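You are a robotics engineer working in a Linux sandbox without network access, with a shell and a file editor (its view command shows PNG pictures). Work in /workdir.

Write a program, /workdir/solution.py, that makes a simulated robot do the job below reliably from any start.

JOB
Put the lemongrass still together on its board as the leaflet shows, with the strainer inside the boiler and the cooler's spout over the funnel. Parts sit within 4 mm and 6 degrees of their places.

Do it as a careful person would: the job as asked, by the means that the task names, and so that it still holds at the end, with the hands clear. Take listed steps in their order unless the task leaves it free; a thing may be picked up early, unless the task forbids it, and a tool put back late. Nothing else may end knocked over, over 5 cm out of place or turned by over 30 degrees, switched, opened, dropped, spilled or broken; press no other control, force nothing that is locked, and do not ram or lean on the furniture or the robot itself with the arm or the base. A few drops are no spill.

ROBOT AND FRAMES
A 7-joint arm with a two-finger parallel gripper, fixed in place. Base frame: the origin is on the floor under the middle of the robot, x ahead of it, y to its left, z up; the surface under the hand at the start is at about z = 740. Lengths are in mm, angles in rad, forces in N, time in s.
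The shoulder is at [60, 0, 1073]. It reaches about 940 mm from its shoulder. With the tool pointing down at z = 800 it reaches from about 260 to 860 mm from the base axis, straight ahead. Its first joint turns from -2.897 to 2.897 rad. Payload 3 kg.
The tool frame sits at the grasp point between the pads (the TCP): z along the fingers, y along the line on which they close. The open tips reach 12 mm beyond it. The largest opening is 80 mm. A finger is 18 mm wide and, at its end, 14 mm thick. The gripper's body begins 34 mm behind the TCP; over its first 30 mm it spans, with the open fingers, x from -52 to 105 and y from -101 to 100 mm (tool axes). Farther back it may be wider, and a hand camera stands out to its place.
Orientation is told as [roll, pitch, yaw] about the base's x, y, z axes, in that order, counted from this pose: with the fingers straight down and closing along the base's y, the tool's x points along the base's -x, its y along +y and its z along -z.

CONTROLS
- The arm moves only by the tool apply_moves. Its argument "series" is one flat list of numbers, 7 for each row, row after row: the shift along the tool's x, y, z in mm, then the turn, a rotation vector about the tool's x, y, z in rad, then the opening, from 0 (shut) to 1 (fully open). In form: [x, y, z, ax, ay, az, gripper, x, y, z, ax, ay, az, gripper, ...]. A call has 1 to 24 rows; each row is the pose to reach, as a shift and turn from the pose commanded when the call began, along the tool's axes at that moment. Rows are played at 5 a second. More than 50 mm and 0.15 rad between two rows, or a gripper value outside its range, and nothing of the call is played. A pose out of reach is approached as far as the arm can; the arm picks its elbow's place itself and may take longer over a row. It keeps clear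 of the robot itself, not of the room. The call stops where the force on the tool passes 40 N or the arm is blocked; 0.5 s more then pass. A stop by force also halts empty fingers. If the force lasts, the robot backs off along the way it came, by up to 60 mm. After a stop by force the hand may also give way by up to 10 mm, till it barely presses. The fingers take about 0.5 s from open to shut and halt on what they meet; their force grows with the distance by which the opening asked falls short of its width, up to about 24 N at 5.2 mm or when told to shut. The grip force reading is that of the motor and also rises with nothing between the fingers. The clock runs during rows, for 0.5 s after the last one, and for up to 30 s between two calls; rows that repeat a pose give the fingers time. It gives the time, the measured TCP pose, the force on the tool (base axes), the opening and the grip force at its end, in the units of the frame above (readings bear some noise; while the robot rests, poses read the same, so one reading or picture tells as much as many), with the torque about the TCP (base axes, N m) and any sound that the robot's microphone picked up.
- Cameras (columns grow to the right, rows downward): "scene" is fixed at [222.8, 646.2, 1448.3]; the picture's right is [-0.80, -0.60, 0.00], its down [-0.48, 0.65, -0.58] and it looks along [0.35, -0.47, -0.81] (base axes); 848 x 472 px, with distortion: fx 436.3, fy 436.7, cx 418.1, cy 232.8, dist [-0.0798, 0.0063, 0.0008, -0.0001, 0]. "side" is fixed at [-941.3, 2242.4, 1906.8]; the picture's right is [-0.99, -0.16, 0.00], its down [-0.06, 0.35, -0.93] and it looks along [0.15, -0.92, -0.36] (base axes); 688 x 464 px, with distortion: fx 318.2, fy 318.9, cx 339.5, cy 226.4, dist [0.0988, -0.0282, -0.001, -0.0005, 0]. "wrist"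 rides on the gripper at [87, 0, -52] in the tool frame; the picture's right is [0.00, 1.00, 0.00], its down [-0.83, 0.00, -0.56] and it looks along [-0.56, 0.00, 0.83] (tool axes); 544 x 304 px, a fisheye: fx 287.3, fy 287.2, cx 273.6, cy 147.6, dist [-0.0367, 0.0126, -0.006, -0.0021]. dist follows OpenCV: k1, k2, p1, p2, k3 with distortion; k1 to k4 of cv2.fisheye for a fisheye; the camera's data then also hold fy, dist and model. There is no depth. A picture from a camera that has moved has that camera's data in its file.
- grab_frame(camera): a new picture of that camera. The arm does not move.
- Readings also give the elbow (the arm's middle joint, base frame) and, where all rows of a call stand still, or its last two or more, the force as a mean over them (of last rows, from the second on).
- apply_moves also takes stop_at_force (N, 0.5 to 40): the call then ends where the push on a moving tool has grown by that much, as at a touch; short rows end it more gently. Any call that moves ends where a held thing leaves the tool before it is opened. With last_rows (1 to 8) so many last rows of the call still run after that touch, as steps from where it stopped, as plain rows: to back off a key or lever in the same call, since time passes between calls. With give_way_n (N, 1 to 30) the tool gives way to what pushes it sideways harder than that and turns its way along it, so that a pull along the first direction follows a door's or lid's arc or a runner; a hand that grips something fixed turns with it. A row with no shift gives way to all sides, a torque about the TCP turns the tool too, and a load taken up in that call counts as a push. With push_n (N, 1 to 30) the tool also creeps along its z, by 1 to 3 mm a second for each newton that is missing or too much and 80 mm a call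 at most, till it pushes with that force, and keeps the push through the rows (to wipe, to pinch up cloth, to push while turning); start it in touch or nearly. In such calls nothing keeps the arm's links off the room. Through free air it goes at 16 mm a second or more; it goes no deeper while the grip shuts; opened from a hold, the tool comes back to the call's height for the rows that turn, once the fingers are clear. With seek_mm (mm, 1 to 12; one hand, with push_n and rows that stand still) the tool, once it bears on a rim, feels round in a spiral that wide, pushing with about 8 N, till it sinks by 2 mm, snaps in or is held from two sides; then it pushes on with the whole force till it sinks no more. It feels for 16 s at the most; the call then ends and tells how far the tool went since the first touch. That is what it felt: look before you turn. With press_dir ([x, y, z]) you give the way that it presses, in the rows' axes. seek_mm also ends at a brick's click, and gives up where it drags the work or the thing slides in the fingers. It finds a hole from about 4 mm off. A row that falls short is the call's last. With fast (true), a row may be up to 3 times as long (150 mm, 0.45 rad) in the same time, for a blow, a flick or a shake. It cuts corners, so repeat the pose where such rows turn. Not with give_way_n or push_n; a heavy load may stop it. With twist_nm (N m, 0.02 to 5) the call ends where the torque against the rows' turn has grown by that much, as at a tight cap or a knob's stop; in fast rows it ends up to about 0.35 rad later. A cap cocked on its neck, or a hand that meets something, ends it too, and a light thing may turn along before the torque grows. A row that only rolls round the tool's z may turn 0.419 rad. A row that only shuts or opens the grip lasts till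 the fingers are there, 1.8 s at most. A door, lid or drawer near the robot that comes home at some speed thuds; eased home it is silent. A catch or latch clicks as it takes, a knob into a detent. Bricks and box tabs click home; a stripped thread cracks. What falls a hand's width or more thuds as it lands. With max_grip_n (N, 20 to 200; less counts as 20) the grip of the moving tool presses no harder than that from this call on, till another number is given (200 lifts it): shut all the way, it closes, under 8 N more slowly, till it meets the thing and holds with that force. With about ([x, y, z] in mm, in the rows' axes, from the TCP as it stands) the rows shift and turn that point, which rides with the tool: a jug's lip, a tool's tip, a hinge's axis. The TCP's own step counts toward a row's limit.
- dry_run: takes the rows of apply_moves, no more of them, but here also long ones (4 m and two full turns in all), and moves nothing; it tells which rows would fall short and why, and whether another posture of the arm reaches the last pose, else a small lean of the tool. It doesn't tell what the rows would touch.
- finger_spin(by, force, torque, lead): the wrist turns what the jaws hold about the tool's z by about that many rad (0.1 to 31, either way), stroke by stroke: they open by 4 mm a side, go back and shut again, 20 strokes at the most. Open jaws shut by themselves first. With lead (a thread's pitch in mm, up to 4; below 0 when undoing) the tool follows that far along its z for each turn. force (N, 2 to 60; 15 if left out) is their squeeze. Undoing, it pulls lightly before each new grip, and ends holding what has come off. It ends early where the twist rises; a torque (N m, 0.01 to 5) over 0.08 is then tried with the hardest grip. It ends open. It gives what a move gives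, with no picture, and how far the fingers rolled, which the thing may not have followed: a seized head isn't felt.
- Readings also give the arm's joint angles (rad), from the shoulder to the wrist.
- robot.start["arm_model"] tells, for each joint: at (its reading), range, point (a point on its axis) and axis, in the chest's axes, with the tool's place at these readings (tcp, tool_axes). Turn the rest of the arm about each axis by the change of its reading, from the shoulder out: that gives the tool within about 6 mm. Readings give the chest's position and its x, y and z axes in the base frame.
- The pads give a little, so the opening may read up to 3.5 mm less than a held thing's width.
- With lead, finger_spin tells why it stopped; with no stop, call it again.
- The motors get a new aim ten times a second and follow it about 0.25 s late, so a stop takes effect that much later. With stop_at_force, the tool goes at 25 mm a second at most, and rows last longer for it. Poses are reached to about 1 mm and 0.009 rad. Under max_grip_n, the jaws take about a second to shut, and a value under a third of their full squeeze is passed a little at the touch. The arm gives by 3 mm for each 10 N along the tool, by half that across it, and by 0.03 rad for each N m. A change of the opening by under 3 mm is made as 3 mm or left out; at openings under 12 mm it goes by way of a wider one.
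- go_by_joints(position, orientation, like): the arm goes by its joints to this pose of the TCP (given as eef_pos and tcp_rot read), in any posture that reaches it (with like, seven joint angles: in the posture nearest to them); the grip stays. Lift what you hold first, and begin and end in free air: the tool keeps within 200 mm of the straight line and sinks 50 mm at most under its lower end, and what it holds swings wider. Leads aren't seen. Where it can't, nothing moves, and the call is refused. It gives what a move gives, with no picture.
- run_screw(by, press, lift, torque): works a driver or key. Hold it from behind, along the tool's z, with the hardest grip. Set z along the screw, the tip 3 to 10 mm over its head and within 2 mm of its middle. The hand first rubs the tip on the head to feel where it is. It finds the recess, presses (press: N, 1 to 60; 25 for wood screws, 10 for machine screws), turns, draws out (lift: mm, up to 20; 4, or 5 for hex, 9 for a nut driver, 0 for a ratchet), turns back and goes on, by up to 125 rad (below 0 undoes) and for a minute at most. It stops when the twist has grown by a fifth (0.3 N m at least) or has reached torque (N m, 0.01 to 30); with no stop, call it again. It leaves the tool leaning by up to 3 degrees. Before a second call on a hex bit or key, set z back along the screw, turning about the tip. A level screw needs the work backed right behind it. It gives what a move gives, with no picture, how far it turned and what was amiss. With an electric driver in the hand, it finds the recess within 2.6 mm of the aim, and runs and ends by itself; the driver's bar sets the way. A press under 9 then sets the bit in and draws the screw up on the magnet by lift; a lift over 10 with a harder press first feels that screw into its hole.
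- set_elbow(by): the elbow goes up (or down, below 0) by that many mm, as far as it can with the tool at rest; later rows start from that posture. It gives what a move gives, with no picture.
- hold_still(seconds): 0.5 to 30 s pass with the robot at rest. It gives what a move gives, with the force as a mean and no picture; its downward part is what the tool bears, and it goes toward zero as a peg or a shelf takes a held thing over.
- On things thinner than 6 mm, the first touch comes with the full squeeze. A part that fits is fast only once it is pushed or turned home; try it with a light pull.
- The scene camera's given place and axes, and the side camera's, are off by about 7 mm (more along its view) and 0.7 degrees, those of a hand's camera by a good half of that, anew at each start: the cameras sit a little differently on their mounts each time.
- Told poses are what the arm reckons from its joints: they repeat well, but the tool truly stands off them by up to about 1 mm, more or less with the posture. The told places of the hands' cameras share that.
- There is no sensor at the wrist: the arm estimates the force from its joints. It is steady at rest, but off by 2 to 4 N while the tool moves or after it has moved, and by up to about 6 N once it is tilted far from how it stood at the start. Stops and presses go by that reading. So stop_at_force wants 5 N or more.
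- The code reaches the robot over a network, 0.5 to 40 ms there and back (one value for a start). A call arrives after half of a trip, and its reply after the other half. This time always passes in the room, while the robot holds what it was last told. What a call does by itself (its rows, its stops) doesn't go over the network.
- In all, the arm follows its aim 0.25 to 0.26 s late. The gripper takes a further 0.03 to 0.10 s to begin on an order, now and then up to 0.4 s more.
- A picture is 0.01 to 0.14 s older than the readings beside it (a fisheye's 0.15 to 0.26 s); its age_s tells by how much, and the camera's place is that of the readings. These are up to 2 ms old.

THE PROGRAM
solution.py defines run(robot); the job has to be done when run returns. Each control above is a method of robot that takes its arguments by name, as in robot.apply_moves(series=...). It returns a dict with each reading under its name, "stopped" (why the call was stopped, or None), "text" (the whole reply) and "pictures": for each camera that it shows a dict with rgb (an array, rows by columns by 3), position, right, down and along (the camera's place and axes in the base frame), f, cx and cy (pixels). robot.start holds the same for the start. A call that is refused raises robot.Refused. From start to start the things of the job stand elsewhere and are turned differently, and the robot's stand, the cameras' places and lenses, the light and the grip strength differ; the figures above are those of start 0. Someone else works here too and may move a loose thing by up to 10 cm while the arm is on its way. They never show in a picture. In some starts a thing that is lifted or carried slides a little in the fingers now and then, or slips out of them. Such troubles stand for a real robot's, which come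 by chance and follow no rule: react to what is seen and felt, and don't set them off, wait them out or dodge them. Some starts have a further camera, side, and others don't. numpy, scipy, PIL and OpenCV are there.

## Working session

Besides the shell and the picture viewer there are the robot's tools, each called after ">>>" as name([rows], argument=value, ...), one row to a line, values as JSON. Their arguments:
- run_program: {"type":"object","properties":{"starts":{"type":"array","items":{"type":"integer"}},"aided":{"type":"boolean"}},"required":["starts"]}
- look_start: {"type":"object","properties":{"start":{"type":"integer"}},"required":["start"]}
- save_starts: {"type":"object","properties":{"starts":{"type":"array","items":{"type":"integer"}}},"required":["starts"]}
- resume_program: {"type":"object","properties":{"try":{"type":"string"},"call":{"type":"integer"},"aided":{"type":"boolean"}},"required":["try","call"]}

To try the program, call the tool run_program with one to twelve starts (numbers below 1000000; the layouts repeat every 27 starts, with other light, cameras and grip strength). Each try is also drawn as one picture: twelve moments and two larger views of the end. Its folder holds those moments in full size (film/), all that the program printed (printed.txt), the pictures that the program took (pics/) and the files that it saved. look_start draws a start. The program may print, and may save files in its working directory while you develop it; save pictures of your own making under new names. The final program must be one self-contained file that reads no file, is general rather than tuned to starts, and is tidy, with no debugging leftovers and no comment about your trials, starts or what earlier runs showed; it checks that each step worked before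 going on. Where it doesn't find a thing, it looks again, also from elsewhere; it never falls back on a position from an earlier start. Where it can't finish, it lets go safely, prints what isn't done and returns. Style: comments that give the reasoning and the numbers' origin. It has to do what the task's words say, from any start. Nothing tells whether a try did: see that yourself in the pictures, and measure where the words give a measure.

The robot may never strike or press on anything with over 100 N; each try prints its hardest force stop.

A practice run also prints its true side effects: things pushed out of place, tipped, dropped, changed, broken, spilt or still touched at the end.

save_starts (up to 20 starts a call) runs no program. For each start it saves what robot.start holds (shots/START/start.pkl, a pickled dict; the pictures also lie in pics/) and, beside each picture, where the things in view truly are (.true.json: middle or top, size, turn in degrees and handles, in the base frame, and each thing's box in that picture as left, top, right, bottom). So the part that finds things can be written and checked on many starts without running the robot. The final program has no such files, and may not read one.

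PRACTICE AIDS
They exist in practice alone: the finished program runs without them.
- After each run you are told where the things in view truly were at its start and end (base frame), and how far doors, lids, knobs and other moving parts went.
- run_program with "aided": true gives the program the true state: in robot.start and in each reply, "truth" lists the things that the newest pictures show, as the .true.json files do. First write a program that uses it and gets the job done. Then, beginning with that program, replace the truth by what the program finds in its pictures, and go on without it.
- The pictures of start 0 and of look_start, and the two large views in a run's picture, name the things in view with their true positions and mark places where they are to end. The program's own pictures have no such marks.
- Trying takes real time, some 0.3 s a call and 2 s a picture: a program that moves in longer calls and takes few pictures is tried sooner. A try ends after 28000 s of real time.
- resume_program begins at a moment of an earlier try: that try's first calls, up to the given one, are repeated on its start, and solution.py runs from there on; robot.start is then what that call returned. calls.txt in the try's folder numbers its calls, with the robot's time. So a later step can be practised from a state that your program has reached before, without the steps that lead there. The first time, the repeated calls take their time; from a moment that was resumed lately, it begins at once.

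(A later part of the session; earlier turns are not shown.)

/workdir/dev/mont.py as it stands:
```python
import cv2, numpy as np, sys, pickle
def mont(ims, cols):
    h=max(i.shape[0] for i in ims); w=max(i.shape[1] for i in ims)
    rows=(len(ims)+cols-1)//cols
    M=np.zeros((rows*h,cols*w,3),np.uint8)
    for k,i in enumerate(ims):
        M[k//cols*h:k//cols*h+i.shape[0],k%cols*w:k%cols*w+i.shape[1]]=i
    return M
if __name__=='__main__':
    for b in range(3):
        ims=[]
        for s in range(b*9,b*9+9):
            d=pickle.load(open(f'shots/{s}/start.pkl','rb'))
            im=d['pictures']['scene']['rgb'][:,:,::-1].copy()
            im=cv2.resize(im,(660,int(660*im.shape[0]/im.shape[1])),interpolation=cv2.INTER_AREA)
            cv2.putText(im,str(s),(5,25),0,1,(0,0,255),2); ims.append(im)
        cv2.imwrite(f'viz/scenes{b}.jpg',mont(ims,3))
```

View /workdir/viz/scenes0.jpg

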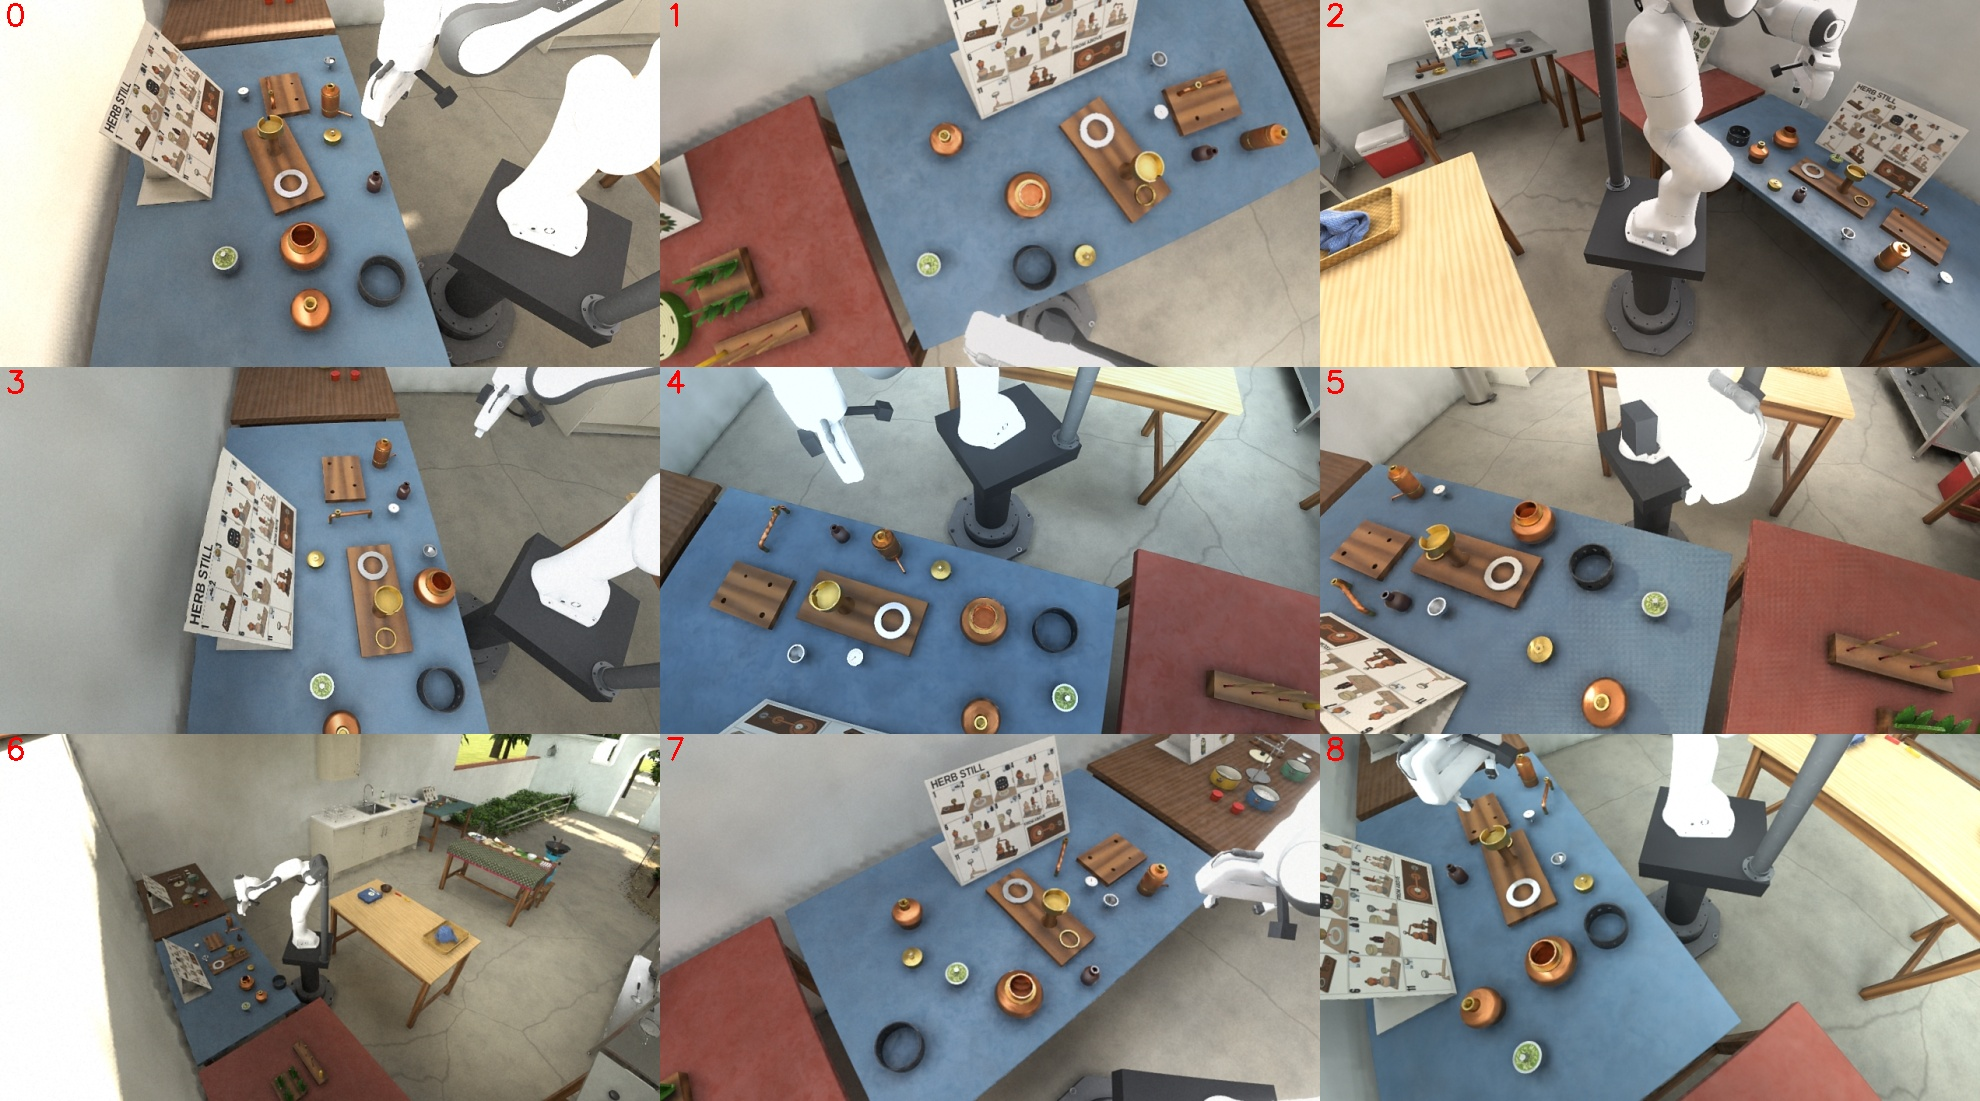

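View /workdir/viz/scenes1.jpg

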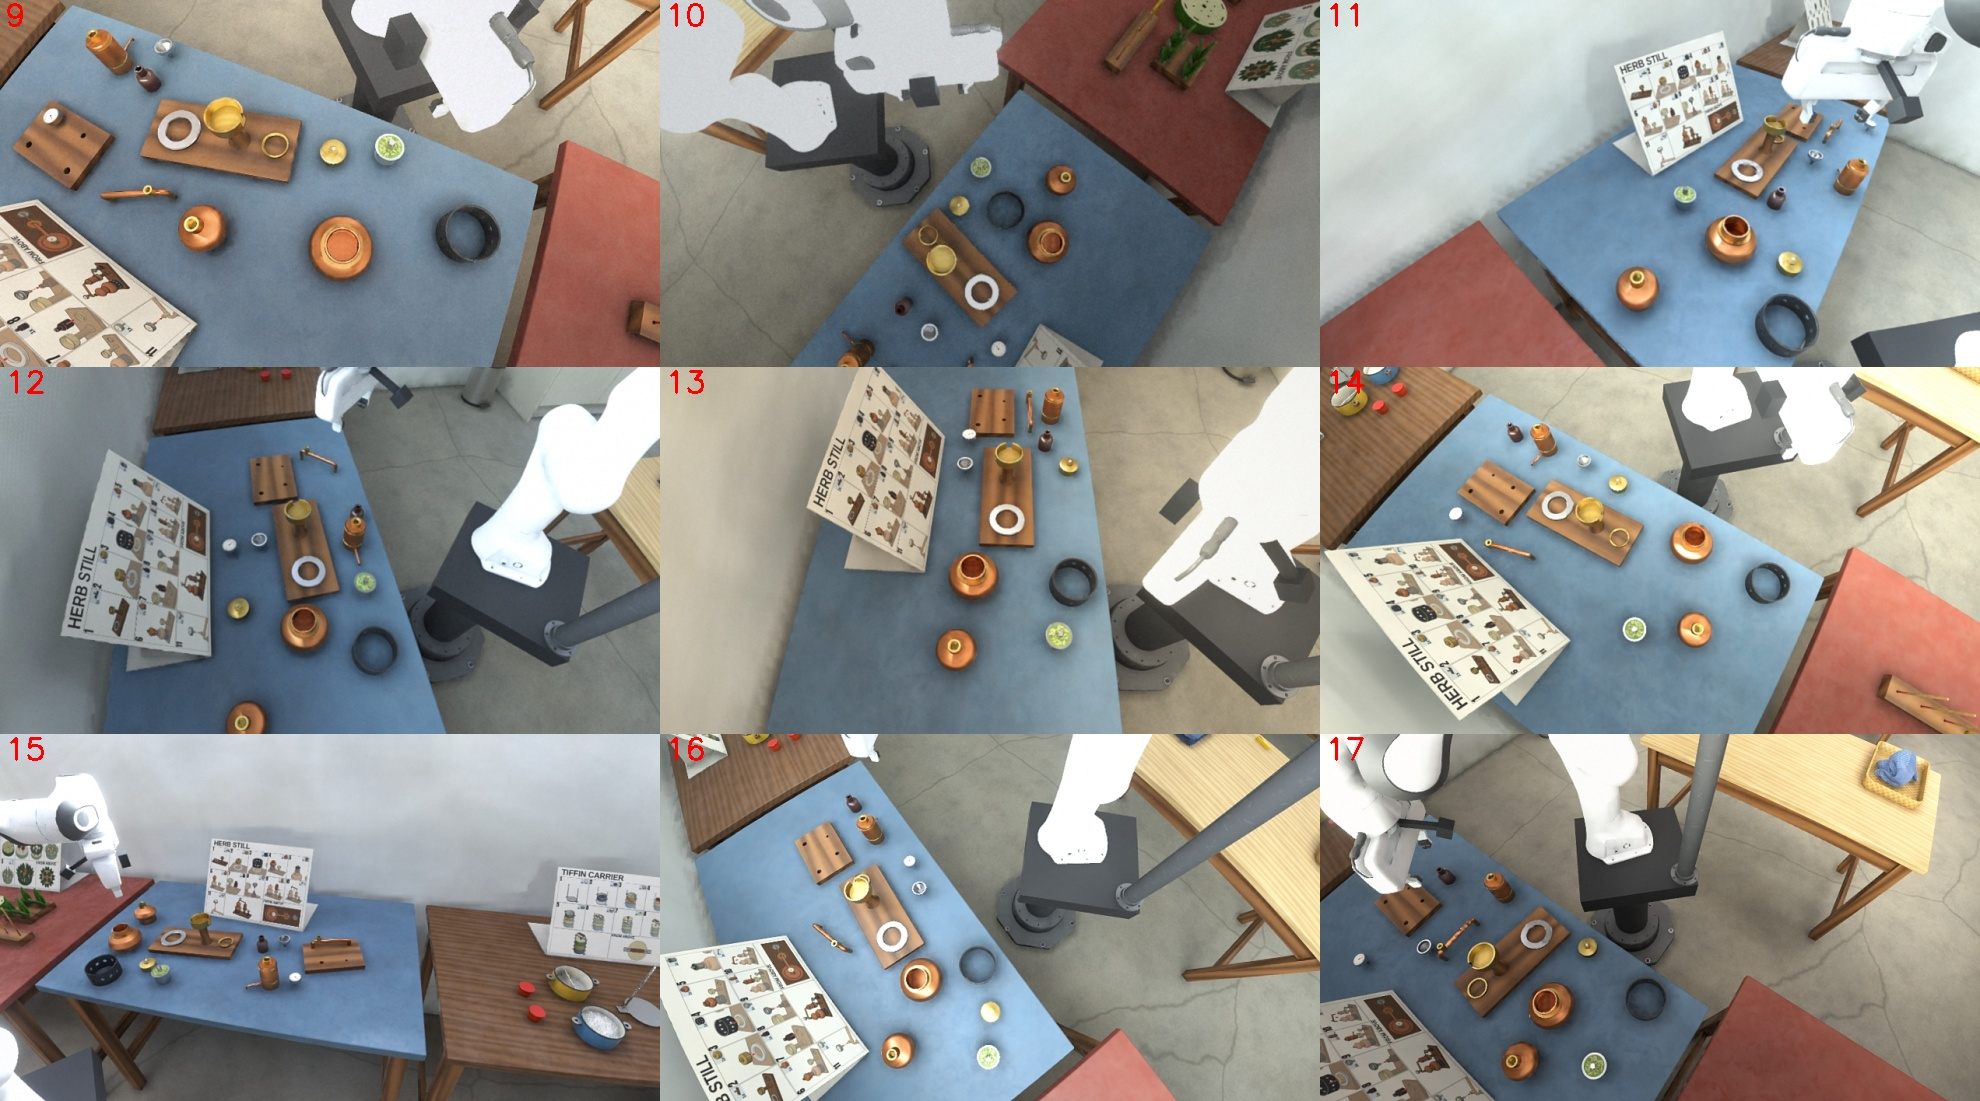

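View /workdir/viz/scenes2.jpg

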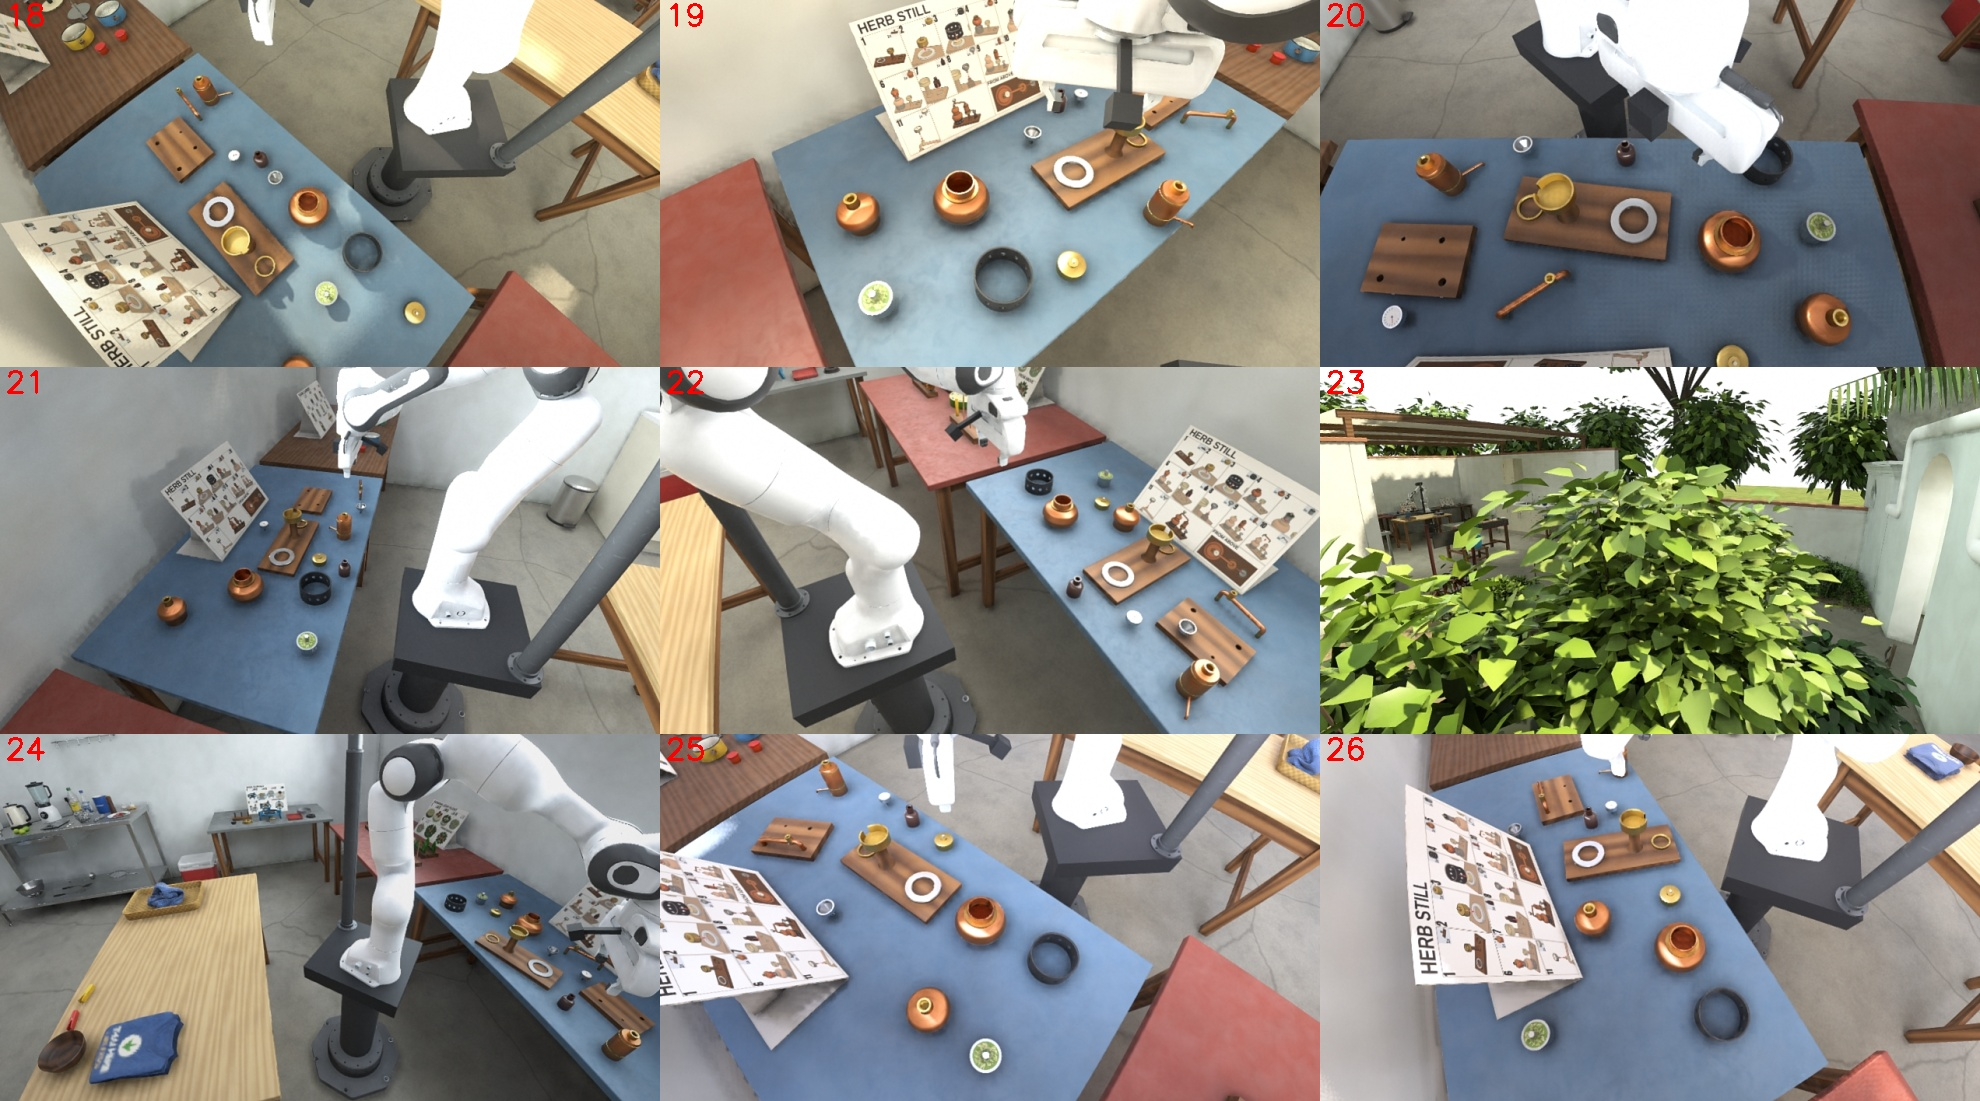

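```bash
cd /workdir; python3 - <<'E'
import pickle, json, numpy as np
names=None
R={}
for s in range(40):
    d=pickle.load(open(f'/workdir/shots/{s}/start.pkl','rb'))
    T={}
    for c in d['pictures']:
        for t in json.load(open(f'/workdir/shots/{s}/pics/000_{c}.true.json'))['things']: T[t['name']]=t
    if names is None: names=list(T); print(names)
    ex=[(n,{k:v for k,v in T[n].items() if k!='name'}) for n in T if n not in names]
    if s<27: print(s,' '.join('%4d,%4d'%tuple(T[n]['centre'][:2]) for n in names), 'pipe',T['copper pipe']['foot_top_z'],T['copper pipe']['yaw'],'cool',T['copper cooler']['yaw'])
    if ex: print('    ',s,ex)
    for n in names: R.setdefault(n,[]).append((np.hypot(*T[n]['centre'][:2]),np.degrees(np.arctan2(T[n]['centre'][1],T[n]['centre'][0])),*T[n]['size'],T[n]['tilt'],*T[n]['foot_top_z']))
for n in R: print(n,np.round(np.min(R[n],0)),np.round(np.max(R[n],0)))
E
```

```text
['still board', 'spirit lamp', 'black pot stand', 'copper boiler', 'lemongrass strainer', 'copper dome', 'amber bottle', 'small funnel', 'copper cooler', 'copper pipe', 'thermometer']
0  653, 249  590,  92  267, 380  446, 410  561, 537  349, 515  409, 167  789,-179  639,  -4  851,  59  921, 107 pipe [744.0, 802.0] -40.0 cool -168.0
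1  621, 244  372, 233  302, 337  452, 416  218, 566  499, 642  723,  36  901, 231  832,-111  889,  97  771, 184 pipe [744.0, 802.0] -48.0 cool -55.0
2  640, 287  416, 249  300, 525  509, 533  689, 419  369, 406  493, 201  607,  47  733, -38  912, 235  874, -72 pipe [740.0, 798.0] -33.0 cool -20.0
3  436, 387  631, 418  188, 476  333, 274  402, 648  311, 687  578,  50  400, 191  711, -39  646, 242  561, 136 pipe [740.0, 798.0] -129.0 cool -107.0
     3 [('drilled block', {'centre': [767.0, 131.0, 748.0], 'size': [190.0, 130.0, 17.0], 'yaw': -45.0, 'tilt': 0, 'foot_top_z': [740.0, 757.0], 'box': [217, 235, 238, 253]})]
4  594, 382  380, 383  217, 645  348, 547  280, 771  451, 720  574, 160  756, 411  468, 293  737,  48  638, 480 pipe [740.0, 798.0] 49.0 cool 95.0
5  616, 214  528, 473  367, 354  453, 170  287, 501  450, 617  797, 228  701, 295  776,-140  901, 167  668, -74 pipe [740.0, 798.0] 120.0 cool -3.0
6  557, 304  364, 348  115, 452  337, 499  273, 679  199, 590  567,  67  740, 325  740,-109  649, -13  878, 208 pipe [740.0, 798.0] -150.0 cool -38.0
7  527, 422  343, 723  134, 690  289, 454  310, 601  458, 765  360, 287  583, 228  672,  84  735, 365  643, 279 pipe [740.0, 798.0] 170.0 cool -72.0
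8  481, 320  283, 320  190, 430  285, 536  258, 722  386, 661  635, 363  366, 271  639, -78  511,  16  525, 118 pipe [740.0, 798.0] 104.0 cool -26.0
     8 [('leaflet', {'centre': [690.0, 557.0, 873.0], 'size': [420.0, 193.0, 265.0], 'yaw': -48.0, 'tilt': 0, 'foot_top_z': [740.0, 1005.0], 'box': [321, 221, 327, 237]}), ('drilled block', {'centre': [697.0, 131.0, 748.0], 'size': [190.0, 130.0, 17.0], 'yaw': -45.0, 'tilt': 0, 'foot_top_z': [740.0, 757.0]})]
9  496, 194  301, 302  136, 532  353, 473  204, 337  565, 360  610,   5  558, -56  659, -98  673, 255  820,  22 pipe [740.0, 798.0] -18.0 cool -121.0
10  491, 418  336, 435  362, 554  453, 651  245, 502  301, 707  574, 271  637, 334  663, 136  770, 383  695, 497 pipe [740.0, 798.0] 136.0 cool -134.0
11  648, 270  310, 322  188, 383  370, 438  495, 520  273, 645  481, 286  628, 111  544,  59  763, -31  785,-185 pipe [740.0, 798.0] -50.0 cool -18.0
12  506, 315  525, 546  210, 452  367, 496  309, 329  346, 717  436, 149  601, 377  385, 243  652,  30  656, 432 pipe [740.0, 798.0] -173.0 cool 135.0
     12 [('drilled block', {'centre': [732.0, 166.0, 748.0], 'size': [190.0, 130.0, 17.0], 'yaw': -45.0, 'tilt': 0, 'foot_top_z': [740.0, 757.0], 'box': [220, 229, 238, 241]})]
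13  559, 276  507,  93  284, 344  443, 493  228, 457  348, 625  605,  79  689, 301  683, -39  719,  24  763, 222 pipe [740.0, 798.0] 136.0 cool -58.0
14  494, 315  383, 226   73, 589  232, 445  419, 623  283, 654  662, -19  465, 143  586,  68  699, 360  838, 223 pipe [740.0, 798.0] 153.0 cool 41.0
15  518, 469  352, 442  224, 485  305, 609  381, 353  396, 734  700, 310  770, 282  628, 161  892, 177  712, 109 pipe [744.0, 802.0] -28.0 cool 163.0
16  557, 339  201, 550  251, 439  391, 500  191, 651  409, 675  755, -18  453, 254  653,  66  673, 432  503, 172 pipe [740.0, 798.0] -25.0 cool -75.0
     16 [('drilled block', {'centre': [803.0, 166.0, 748.0], 'size': [190.0, 130.0, 17.0], 'yaw': -45.0, 'tilt': 0, 'foot_top_z': [740.0, 757.0]})]
17  351, 362  150, 367   22, 528  249, 506  158, 653  322, 619  576,  59  593, 300  403, 137  504, 285  789, 306 pipe [740.0, 798.0] -131.0 cool -44.0
     17 [('drilled block', {'centre': [697.0, 131.0, 748.0], 'size': [190.0, 130.0, 17.0], 'yaw': -45.0, 'tilt': 0, 'foot_top_z': [740.0, 757.0], 'box': [207, 231, 227, 244]})]
18  626, 397  180, 596  303, 449  438, 327  395, 544  464, 719  579, 181  531, 244  744, -60  830, -23  655, 171 pipe [740.0, 798.0] 129.0 cool -164.0
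19  558, 323  292, 391  245, 508  393, 609  174, 701  323, 795  735, 423  595, 483  426, 191  742,  29  770, 366 pipe [740.0, 798.0] 91.0 cool -106.0
20  341, 431  339, 774    9, 590  195, 645   62, 747  188, 838  202, 383  343, 225  477, 178  499, 477  700, 344 pipe [740.0, 798.0] -11.0 cool 174.0
     20 [('leaflet', {'centre': [615.0, 626.0, 873.0], 'size': [420.0, 193.0, 265.0], 'yaw': -41.0, 'tilt': 0, 'foot_top_z': [740.0, 1005.0], 'box': [184, 221, 221, 272]})]
21  574,-139  449, -82  423,  55  631, 107  387, 248  793, 251  355, -49  365,-415  421,-253  397,-580  707,-204 pipe [740.0, 798.0] -80.0 cool -27.0
     21 [('drilled block', {'centre': [585.0, -450.0, 748.0], 'size': [190.0, 130.0, 17.0], 'yaw': -90.0, 'tilt': 0, 'foot_top_z': [740.0, 757.0], 'box': [227, 230, 248, 246]})]
22  716,-143  807, 115  676, 302  639, 125  895, 208  806,   9  501,-130  654,-355  546,-468  824,-391  567,-272 pipe [740.0, 798.0] -91.0 cool -144.0
23  608, 135  495, 416  441, 219  651, 377  391, 503  507, 578  422,  96  760,-112  453,-251  460,-119  774,-180 pipe [740.0, 798.0] -60.0 cool -144.0
24  517, 308  430, 593  241, 566  566, 535  356, 667  481, 712  663, 135  646, 393  804,  27  770, 420  751, 306 pipe [740.0, 798.0] -17.0 cool 37.0
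25  570, 220  456, 128  238, 476  378, 378  390, 643  488, 558  544,  37  721, 323  813,-133  892, 107  627, -49 pipe [744.0, 802.0] -14.0 cool 0.0
26  451, 244  282, 331  102, 557  219, 454  416, 717  422, 460  576, 172  755, 290  616, -71  758, 139  538, 109 pipe [744.0, 802.0] -48.0 cool 24.0
     26 [('leaflet', {'centre': [613.0, 518.0, 873.0], 'size': [420.0, 193.0, 265.0], 'yaw': -42.0, 'tilt': 0, 'foot_top_z': [740.0, 1005.0], 'box': [181, 221, 219, 273]})]
     28 [('drilled block', {'centre': [859.0, 71.0, 748.0], 'size': [190.0, 130.0, 17.0], 'yaw': -48.0, 'tilt': 0, 'foot_top_z': [740.0, 757.0], 'box': [222, 165, 347, 251]})]
     33 [('drilled block', {'centre': [767.0, 131.0, 748.0], 'size': [190.0, 130.0, 17.0], 'yaw': -45.0, 'tilt': 0, 'foot_top_z': [740.0, 757.0], 'box': [216, 230, 237, 244]})]
     39 [('drilled block', {'centre': [732.0, 166.0, 748.0], 'size': [190.0, 130.0, 17.0], 'yaw': -45.0, 'tilt': 0, 'foot_top_z': [740.0, 757.0], 'box': [270, 129, 399, 234]})]
still board [504. -14. 300. 130. 118.   0. 740. 858.] [741.  52. 300. 130. 118.   0. 740. 858.]
spirit lamp [396. -10.  50.  50.  35.   0. 740. 775.] [845.  73.  50.  50.  35.   0. 740. 775.]
black pot stand [427.   7.  96.  96.  48.   0. 740. 788.] [740.  89.  96.  96.  48.   0. 740. 788.]
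copper boiler [431.  10. 110. 110.  80.   0. 740. 820.] [793.  73. 110. 110.  80.   0. 740. 820.]
lemongrass strainer [394.  13.  54.  54.  62.   0. 740. 802.] [919.  85.  54.  54.  62.   0. 740. 802.]
copper dome [549.   1.  83.  83.  82.   0. 740. 822.] [892.  77.  83.  83.  82.   0. 740. 822.]
amber bottle [358. -15.  40.  40.  58.   0. 740. 798.] [848.  62.  40.  40.  58.   0. 740. 798.]
small funnel [410. -49.  38.  40.  37.   0. 740. 777.] [930.  39.  38.  40.  37.   0. 744. 781.]
copper cooler [426. -41. 102.  54. 103.   0. 740. 843.] [839.  32. 102.  54. 103.   0. 740. 843.]
copper pipe [475. -56. 140.  16.  58.   0. 740. 798.] [942.  44. 140.  16.  58.   0. 744. 802.]
thermometer [532. -26.  36.  36.  33.   0. 740. 773.] [927.  37.  36.  36.  33.   0. 744. 777.]
```

```bash
cd /workdir; cat > dev/base.py <<'E'
import numpy as np, pickle, time
from scipy.spatial.transform import Rotation as Rot
R0=np.diag([-1.,1.,-1.])
def rpy2R(r): return Rot.from_euler('xyz',r).as_matrix()@R0
def R2rpy(R): return Rot.from_matrix(R@R0).as_euler('xyz')
def Rz(a): return Rot.from_euler('z',a).as_matrix()
def Ry(a): return Rot.from_euler('y',a).as_matrix()
CAM_T=np.array([87.,0,-52]); CAM_R=np.array([[0,1,0],[-0.8268,0,-0.5626],[-0.5626,0,0.8268]]).T
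class Arm:
    def __init__(s,robot):
        s.r=robot; s.last=robot.start; s.p=np.array(robot.start['eef_pos']); s.R=rpy2R(robot.start['tcp_rot']); s.g=1.0; s.shots=[]
    def sync(s):
        s.p=np.array(s.last['eef_pos']); s.R=rpy2R(s.last['tcp_rot'])
    def move(s,p,R=None,g=None,step=45,**kw):
        R=s.R if R is None else R; g=s.g if g is None else g; p=np.array(p,float)
        rv=Rot.from_matrix(s.R.T@R).as_rotvec(); d=s.R.T@(p-s.p)
        n=max(1,int(np.ceil(np.linalg.norm(d)/step)),int(np.ceil(np.linalg.norm(rv)/0.14)))
        if n>24:
            s.move((p+s.p)/2,s.R@Rot.from_rotvec(rv/2).as_matrix(),g,step,**kw); return s.move(p,R,g,step,**kw)
        rows=[v for k in range(1,n+1) for v in [*(d*k/n),*(rv*k/n),g]]
        s.last=s.r.apply_moves(series=[float(v) for v in rows],**kw); s.g=g
        if s.last['stopped']: print('stopped',s.last['stopped']); s.sync()
        else: s.p,s.R=p,R
        return s.last
    def snap(s,tag=''):
        r=s.r.grab_frame(camera='wrist'); s.shots.append((tag,r)); return r
def look_pose(target,yaw,pitch,dist):
    R=rpy2R([0,pitch,yaw]); ax=R@CAM_R[:,2]
    return np.array(target)-ax*dist-R@CAM_T,R
E
cat > solution.py <<'E'
import sys; sys.path.insert(0,'/workdir/dev')
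exec(open('/workdir/dev/base.py').read()) if False else None
E
(cat dev/base.py; cat <<'E'
def run(robot):
    a=Arm(robot)
    print(robot.start.get('truth'))
    c=np.array([613,518,873.]); yaw=np.radians(48); u=np.array([np.sin(yaw),-np.cos(yaw),0]); n=np.array([np.cos(yaw),np.sin(yaw),0])
    c=c-n*20
    up=n*0.5+np.array([0,0,0.866])
    t0=time.time()
    p,R=look_pose(c,yaw,-0.45,330); r=a.move(p,R); print(r['text'],list(r),list(r['pictures']),time.time()-t0); r=a.snap('all'); print(r['text'],list(r),time.time()-t0)
    for dv in (60,-60):
        for du in (-130,0,130):
            p,R=look_pose(c+u*du+up*dv,yaw,-0.45,200); r=a.move(p,R); print(p,r['eef_pos'],r['tcp_rot']); a.snap()
    pickle.dump(a.shots,open('shots.pkl','wb'))
E
) > solution.py
```

```text
(no output)
```

>>> run_program(starts=[26], aided=true)

```text
start 26: the program ran to its end; ended at 11 s after 14 calls; force stops 0; side effects: none; picture: runs/004_start26/film.png
truly, at the start (base frame, mm): still board middle [451.0, 244.0, 799.0], turned -147.0 degrees; spirit lamp middle [282.0, 331.0, 758.0], turned 3.0 degrees; black pot stand middle [102.0, 557.0, 764.0], turned 102.0 degrees; copper boiler middle [219.0, 454.0, 780.0], turned 50.0 degrees; lemongrass strainer middle [416.0, 717.0, 771.0], turned 104.0 degrees; copper dome middle [422.0, 460.0, 781.0], turned -131.0 degrees; amber bottle middle [576.0, 172.0, 769.0], turned 139.0 degrees; small funnel middle [755.0, 290.0, 758.0], turned 164.0 degrees; copper cooler middle [616.0, -71.0, 791.0], turned 24.0 degrees; copper pipe middle [758.0, 139.0, 773.0], turned -48.0 degrees; thermometer middle [538.0, 109.0, 756.0], turned 12.0 degrees; leaflet middle [613.0, 518.0, 873.0], turned -42.0 degrees
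truly, at the end (base frame, mm): still board middle [451.0, 244.0, 799.0], turned -147.0 degrees; spirit lamp middle [282.0, 331.0, 758.0], turned 3.0 degrees; black pot stand middle [102.0, 557.0, 764.0], turned 102.0 degrees; copper boiler middle [219.0, 454.0, 780.0], turned 50.0 degrees; lemongrass strainer middle [416.0, 717.0, 771.0], turned 104.0 degrees; copper dome middle [422.0, 460.0, 781.0], turned -131.0 degrees; amber bottle middle [576.0, 172.0, 769.0], turned 139.0 degrees; small funnel middle [755.0, 290.0, 758.0], turned 164.0 degrees; copper cooler middle [616.0, -71.0, 791.0], turned 24.0 degrees; copper pipe middle [758.0, 139.0, 773.0], turned -48.0 degrees; thermometer middle [538.0, 109.0, 756.0], turned 12.0 degrees; leaflet middle [613.0, 518.0, 873.0], turned -42.0 degrees; drilled block middle [728.0, 112.0, 748.0], turned -48.0 degrees
.0, 780.0], 'size': [110.0, 110.0, 80.0], 'yaw': 50.0, 'tilt': 0, 'foot_top_z': [740.0, 820.0]}, {'name': 'lemongrass strainer', 'centre': [416.0, 717.0, 771.0], 'size': [54.0, 54.0, 62.0], 'yaw': 104.0, 'tilt': 0, 'foot_top_z': [740.0, 802.0]}, {'name': 'copper dome', 'centre': [422.0, 460.0, 781.0], 'size': [83.0, 83.0, 82.0], 'yaw': -131.0, 'tilt': 0, 'foot_top_z': [740.0, 822.0]}, {'name': 'amber bottle', 'centre': [576.0, 172.0, 769.0], 'size': [40.0, 40.0, 58.0], 'yaw': 139.0, 'tilt': 0, 'foot_top_z': [740.0, 798.0]}, {'name': 'small funnel', 'centre': [755.0, 290.0, 758.0], 'size': [38.0, 40.0, 37.0], 'yaw': 164.0, 'tilt': 0, 'foot_top_z': [740.0, 777.0]}, {'name': 'copper cooler', 'centre': [616.0, -71.0, 791.0], 'size': [102.0, 54.0, 103.0], 'yaw': 24.0, 'tilt': 0, 'foot_top_z': [740.0, 843.0]}, {'name': 'copper pipe', 'centre': [758.0, 139.0, 773.0], 'size': [140.0, 16.0, 58.0], 'yaw': -48.0, 'tilt':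 0, 'foot_top_z': [744.0, 802.0]}, {'name': 'thermometer', 'centre': [538.0, 109.0, 756.0], 'size': [36.0, 36.0, 33.0], 'yaw': 12.0, 'tilt': 0, 'foot_top_z': [740.0, 773.0]}, {'name': 'leaflet', 'centre': [613.0, 518.0, 873.0], 'size': [420.0, 193.0, 265.0], 'yaw': -42.0, 'tilt': 0, 'foot_top_z': [740.0, 1005.0]}]
t: 1.9
eef_pos: [475.4, 365.5, 1029.6]
tcp_rot: [-0.004, -0.45, 0.845]
contact_force: [-0.1, 1.5, 0.0]
moment: [0.01, -0.29, 0.0]
width: 80.1
grasp_force: 0.0
joint angles: [0.846, -0.08, -0.122, 2.443, 0.126, 0.333, -0.232]
elbow: [105.0, 34.8, 1395.0]
joints allow a turn about the tool's z of: [2.269, -3.491]
chest position: [-0.1, -0.1, 1073.0]
chest axes: [[1.0, 0.0, 0.0], [0.0, 1.0, 0.0], [0.0, 0.0, 1.0]] ['stopped', 'text', 't', 'eef_pos', 'tcp_rot', 'contact_force', 'moment', 'width', 'grasp_force', 'joint angles', 'elbow', "joints allow a turn about the tool's z of", 'chest position', 'chest axes', 'truth', 'pictures'] [] 0.8815405368804932
taken ['stopped', 'text', 'taken', 'truth', 'pictures'] 1.6027703285217285
[ 474.71296569  558.69864054 1015.93436309] [474.3, 559.3, 1016.1] [-0.004, -0.447, 0.84]
[ 571.321793    471.71166171 1015.93436309] [571.1, 472.4, 1015.6] [0.0, -0.449, 0.843]
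[ 667.93062031  384.72468289 1015.93436309] [667.1, 386.3, 1015.6] [-0.002, -0.448, 0.839]
[434.56512931 514.10995101 912.01436309] [434.0, 514.5, 911.5] [-0.005, -0.45, 0.838]
[531.17395662 427.12297218 912.01436309] [530.4, 428.4, 911.5] [-0.002, -0.449, 0.839]
[627.78278393 340.13599336 912.01436309] [626.6, 341.3, 912.5] [-0.001, -0.448, 0.841]
```

```bash
cd /workdir; ls -la runs/004_start26 runs/004_start26/*; cat runs/004_start26/calls.txt | head -20; python3 - <<'E'
import sys; sys.path.insert(0,'dev')
from mont import *
import glob
f=glob.glob('runs/004_start26/**/shots.pkl',recursive=True)[0]
S=pickle.load(open(f,'rb'))
ims=[cv2.resize(r['pictures']['wrist']['rgb'][:,:,::-1],None,fx=1.8,fy=1.8,interpolation=cv2.INTER_CUBIC) for t,r in S]
cv2.imwrite('viz/a.jpg',mont(ims[1:],2)); cv2.imwrite('viz/b.png',ims[0])
print({k:v for k,v in S[0][1]['pictures']['wrist'].items() if k!='rgb'})
print(S[0][1]['truth'][:3])
E
```

```text
-rw-r--r-- 1 agent agent     280 Jan  1  1970 runs/004_start26/calls.txt
-rw-r--r-- 1 agent agent 1097340 Jan  1  1970 runs/004_start26/film.png
-rw-r--r-- 1 agent agent    2977 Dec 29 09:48 runs/004_start26/printed.txt
-rw-r--r-- 1 agent agent 3489120 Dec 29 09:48 runs/004_start26/shots.pkl
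-rw-r--r-- 1 agent agent    2256 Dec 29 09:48 runs/004_start26/solution.py

runs/004_start26:
total 4508
drwxr-xr-x 4 agent agent    4096 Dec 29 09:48 .
drwxr-xr-x 4 agent agent    4096 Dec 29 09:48 ..
-rw-r--r-- 1 agent agent     280 Jan  1  1970 calls.txt
drwxr-xr-x 2 agent agent    4096 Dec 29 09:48 film
-rw-r--r-- 1 agent agent 1097340 Jan  1  1970 film.png
drwxr-xr-x 2 agent agent    4096 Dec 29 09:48 pics
-rw-r--r-- 1 agent agent    2977 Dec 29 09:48 printed.txt
-rw-r--r-- 1 agent agent 3489120 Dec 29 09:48 shots.pkl
-rw-r--r-- 1 agent agent    2256 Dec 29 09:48 solution.py

runs/004_start26/film:
total 3176
drwxr-xr-x 2 agent agent   4096 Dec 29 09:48 .
drwxr-xr-x 4 agent agent   4096 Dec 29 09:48 ..
-rw-r--r-- 1 agent agent 280837 Jan  1  1970 00_0s.png
-rw-r--r-- 1 agent agent 280837 Jan  1  1970 01_0s.png
-rw-r--r-- 1 agent agent 264851 Jan  1  1970 02_6s.png
-rw-r--r-- 1 agent agent 264851 Jan  1  1970 03_6s.png
-rw-r--r-- 1 agent agent 264851 Jan  1  1970 04_6s.png
-rw-r--r-- 1 agent agent 264851 Jan  1  1970 05_6s.png
-rw-r--r-- 1 agent agent 260621 Jan  1  1970 06_11s.png
-rw-r--r-- 1 agent agent 260621 Jan  1  1970 07_11s.png
-rw-r--r-- 1 agent agent 260621 Jan  1  1970 08_11s.png
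-rw-r--r-- 1 agent agent 260621 Jan  1  1970 09_11s.png
-rw-r--r-- 1 agent agent 279414 Jan  1  1970 10_11s.png
-rw-r--r-- 1 agent agent 279414 Jan  1  1970 11_11s.png

runs/004_start26/pics:
total 3180
drwxr-xr-x 2 agent agent   4096 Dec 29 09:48 .
drwxr-xr-x 4 agent agent   4096 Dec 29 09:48 ..
-rw-r--r-- 1 agent agent    276 Jan  1  1970 000_scene.json
-rw-r--r-- 1 agent agent 522383 Jan  1  1970 000_scene.png
-rw-r--r-- 1 agent agent    277 Jan  1  1970 000_side.json
-rw-r--r-- 1 agent agent 522393 Jan  1  1970 000_side.png
-rw-r--r-- 1 agent agent    272 Jan  1  1970 000_wrist.json
-rw-r--r-- 1 agent agent 277181 Jan  1  1970 000_wrist.png
-rw-r--r-- 1 agent agent    273 Jan  1  1970 002_wrist.json
-rw-r--r-- 1 agent agent 268348 Jan  1  1970 002_wrist.png
-rw-r--r-- 1 agent agent    273 Jan  1  1970 004_wrist.json
-rw-r--r-- 1 agent agent 268171 Jan  1  1970 004_wrist.png
-rw-r--r-- 1 agent agent    271 Jan  1  1970 006_wrist.json
-rw-r--r-- 1 agent agent 268435 Jan  1  1970 006_wrist.png
-rw-r--r-- 1 agent agent    273 Jan  1  1970 009_wrist.json
-rw-r--r-- 1 agent agent 263050 Jan  1  1970 009_wrist.png
-rw-r--r-- 1 agent agent    271 Jan  1  1970 011_wrist.json
-rw-r--r-- 1 agent agent 264523 Jan  1  1970 011_wrist.png
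-rw-r--r-- 1 agent agent    272 Jan  1  1970 013_wrist.json
-rw-r--r-- 1 agent agent 267974 Jan  1  1970 013_wrist.png
-rw-r--r-- 1 agent agent    270 Jan  1  1970 016_wrist.json
-rw-r--r-- 1 agent agent 265518 Jan  1  1970 016_wrist.png
1 1.9 s apply_moves
2 1.9 s grab_frame
3 3.5 s apply_moves
4 3.5 s grab_frame
5 4.6 s apply_moves
6 4.6 s grab_frame
7 6.4 s apply_moves
8 6.4 s grab_frame
9 8.3 s apply_moves
10 8.3 s grab_frame
11 9.6 s apply_moves
12 9.6 s grab_frame
13 11.4 s apply_moves
14 11.4 s grab_frame
{'position': array([ 409.1,  290.9, 1038.9]), 'right': array([-0.747 ,  0.6648, -0.0016]), 'down': array([0.3315, 0.3747, 0.8658]), 'along': array([ 0.5762,  0.6463, -0.5003]), 'f': 287.3, 'cx': 273.6, 'cy': 147.6, 'fy': 287.2, 'dist': array([-0.0367,  0.0126, -0.006 , -0.0021]), 'model': 'fisheye', 'age_s': 0.191}
[{'name': 'still board', 'centre': [451.0, 244.0, 799.0], 'size': [300.0, 130.0, 118.0], 'yaw': -147.0, 'tilt': 0, 'foot_top_z': [740.0, 858.0]}, {'name': 'spirit lamp', 'centre': [282.0, 331.0, 758.0], 'size': [50.0, 50.0, 35.0], 'yaw': 3.0, 'tilt': 0, 'foot_top_z': [740.0, 775.0]}, {'name': 'black pot stand', 'centre': [102.0, 557.0, 764.0], 'size': [96.0, 96.0, 48.0], 'yaw': 102.0, 'tilt': 0, 'foot_top_z': [740.0, 788.0]}]
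```

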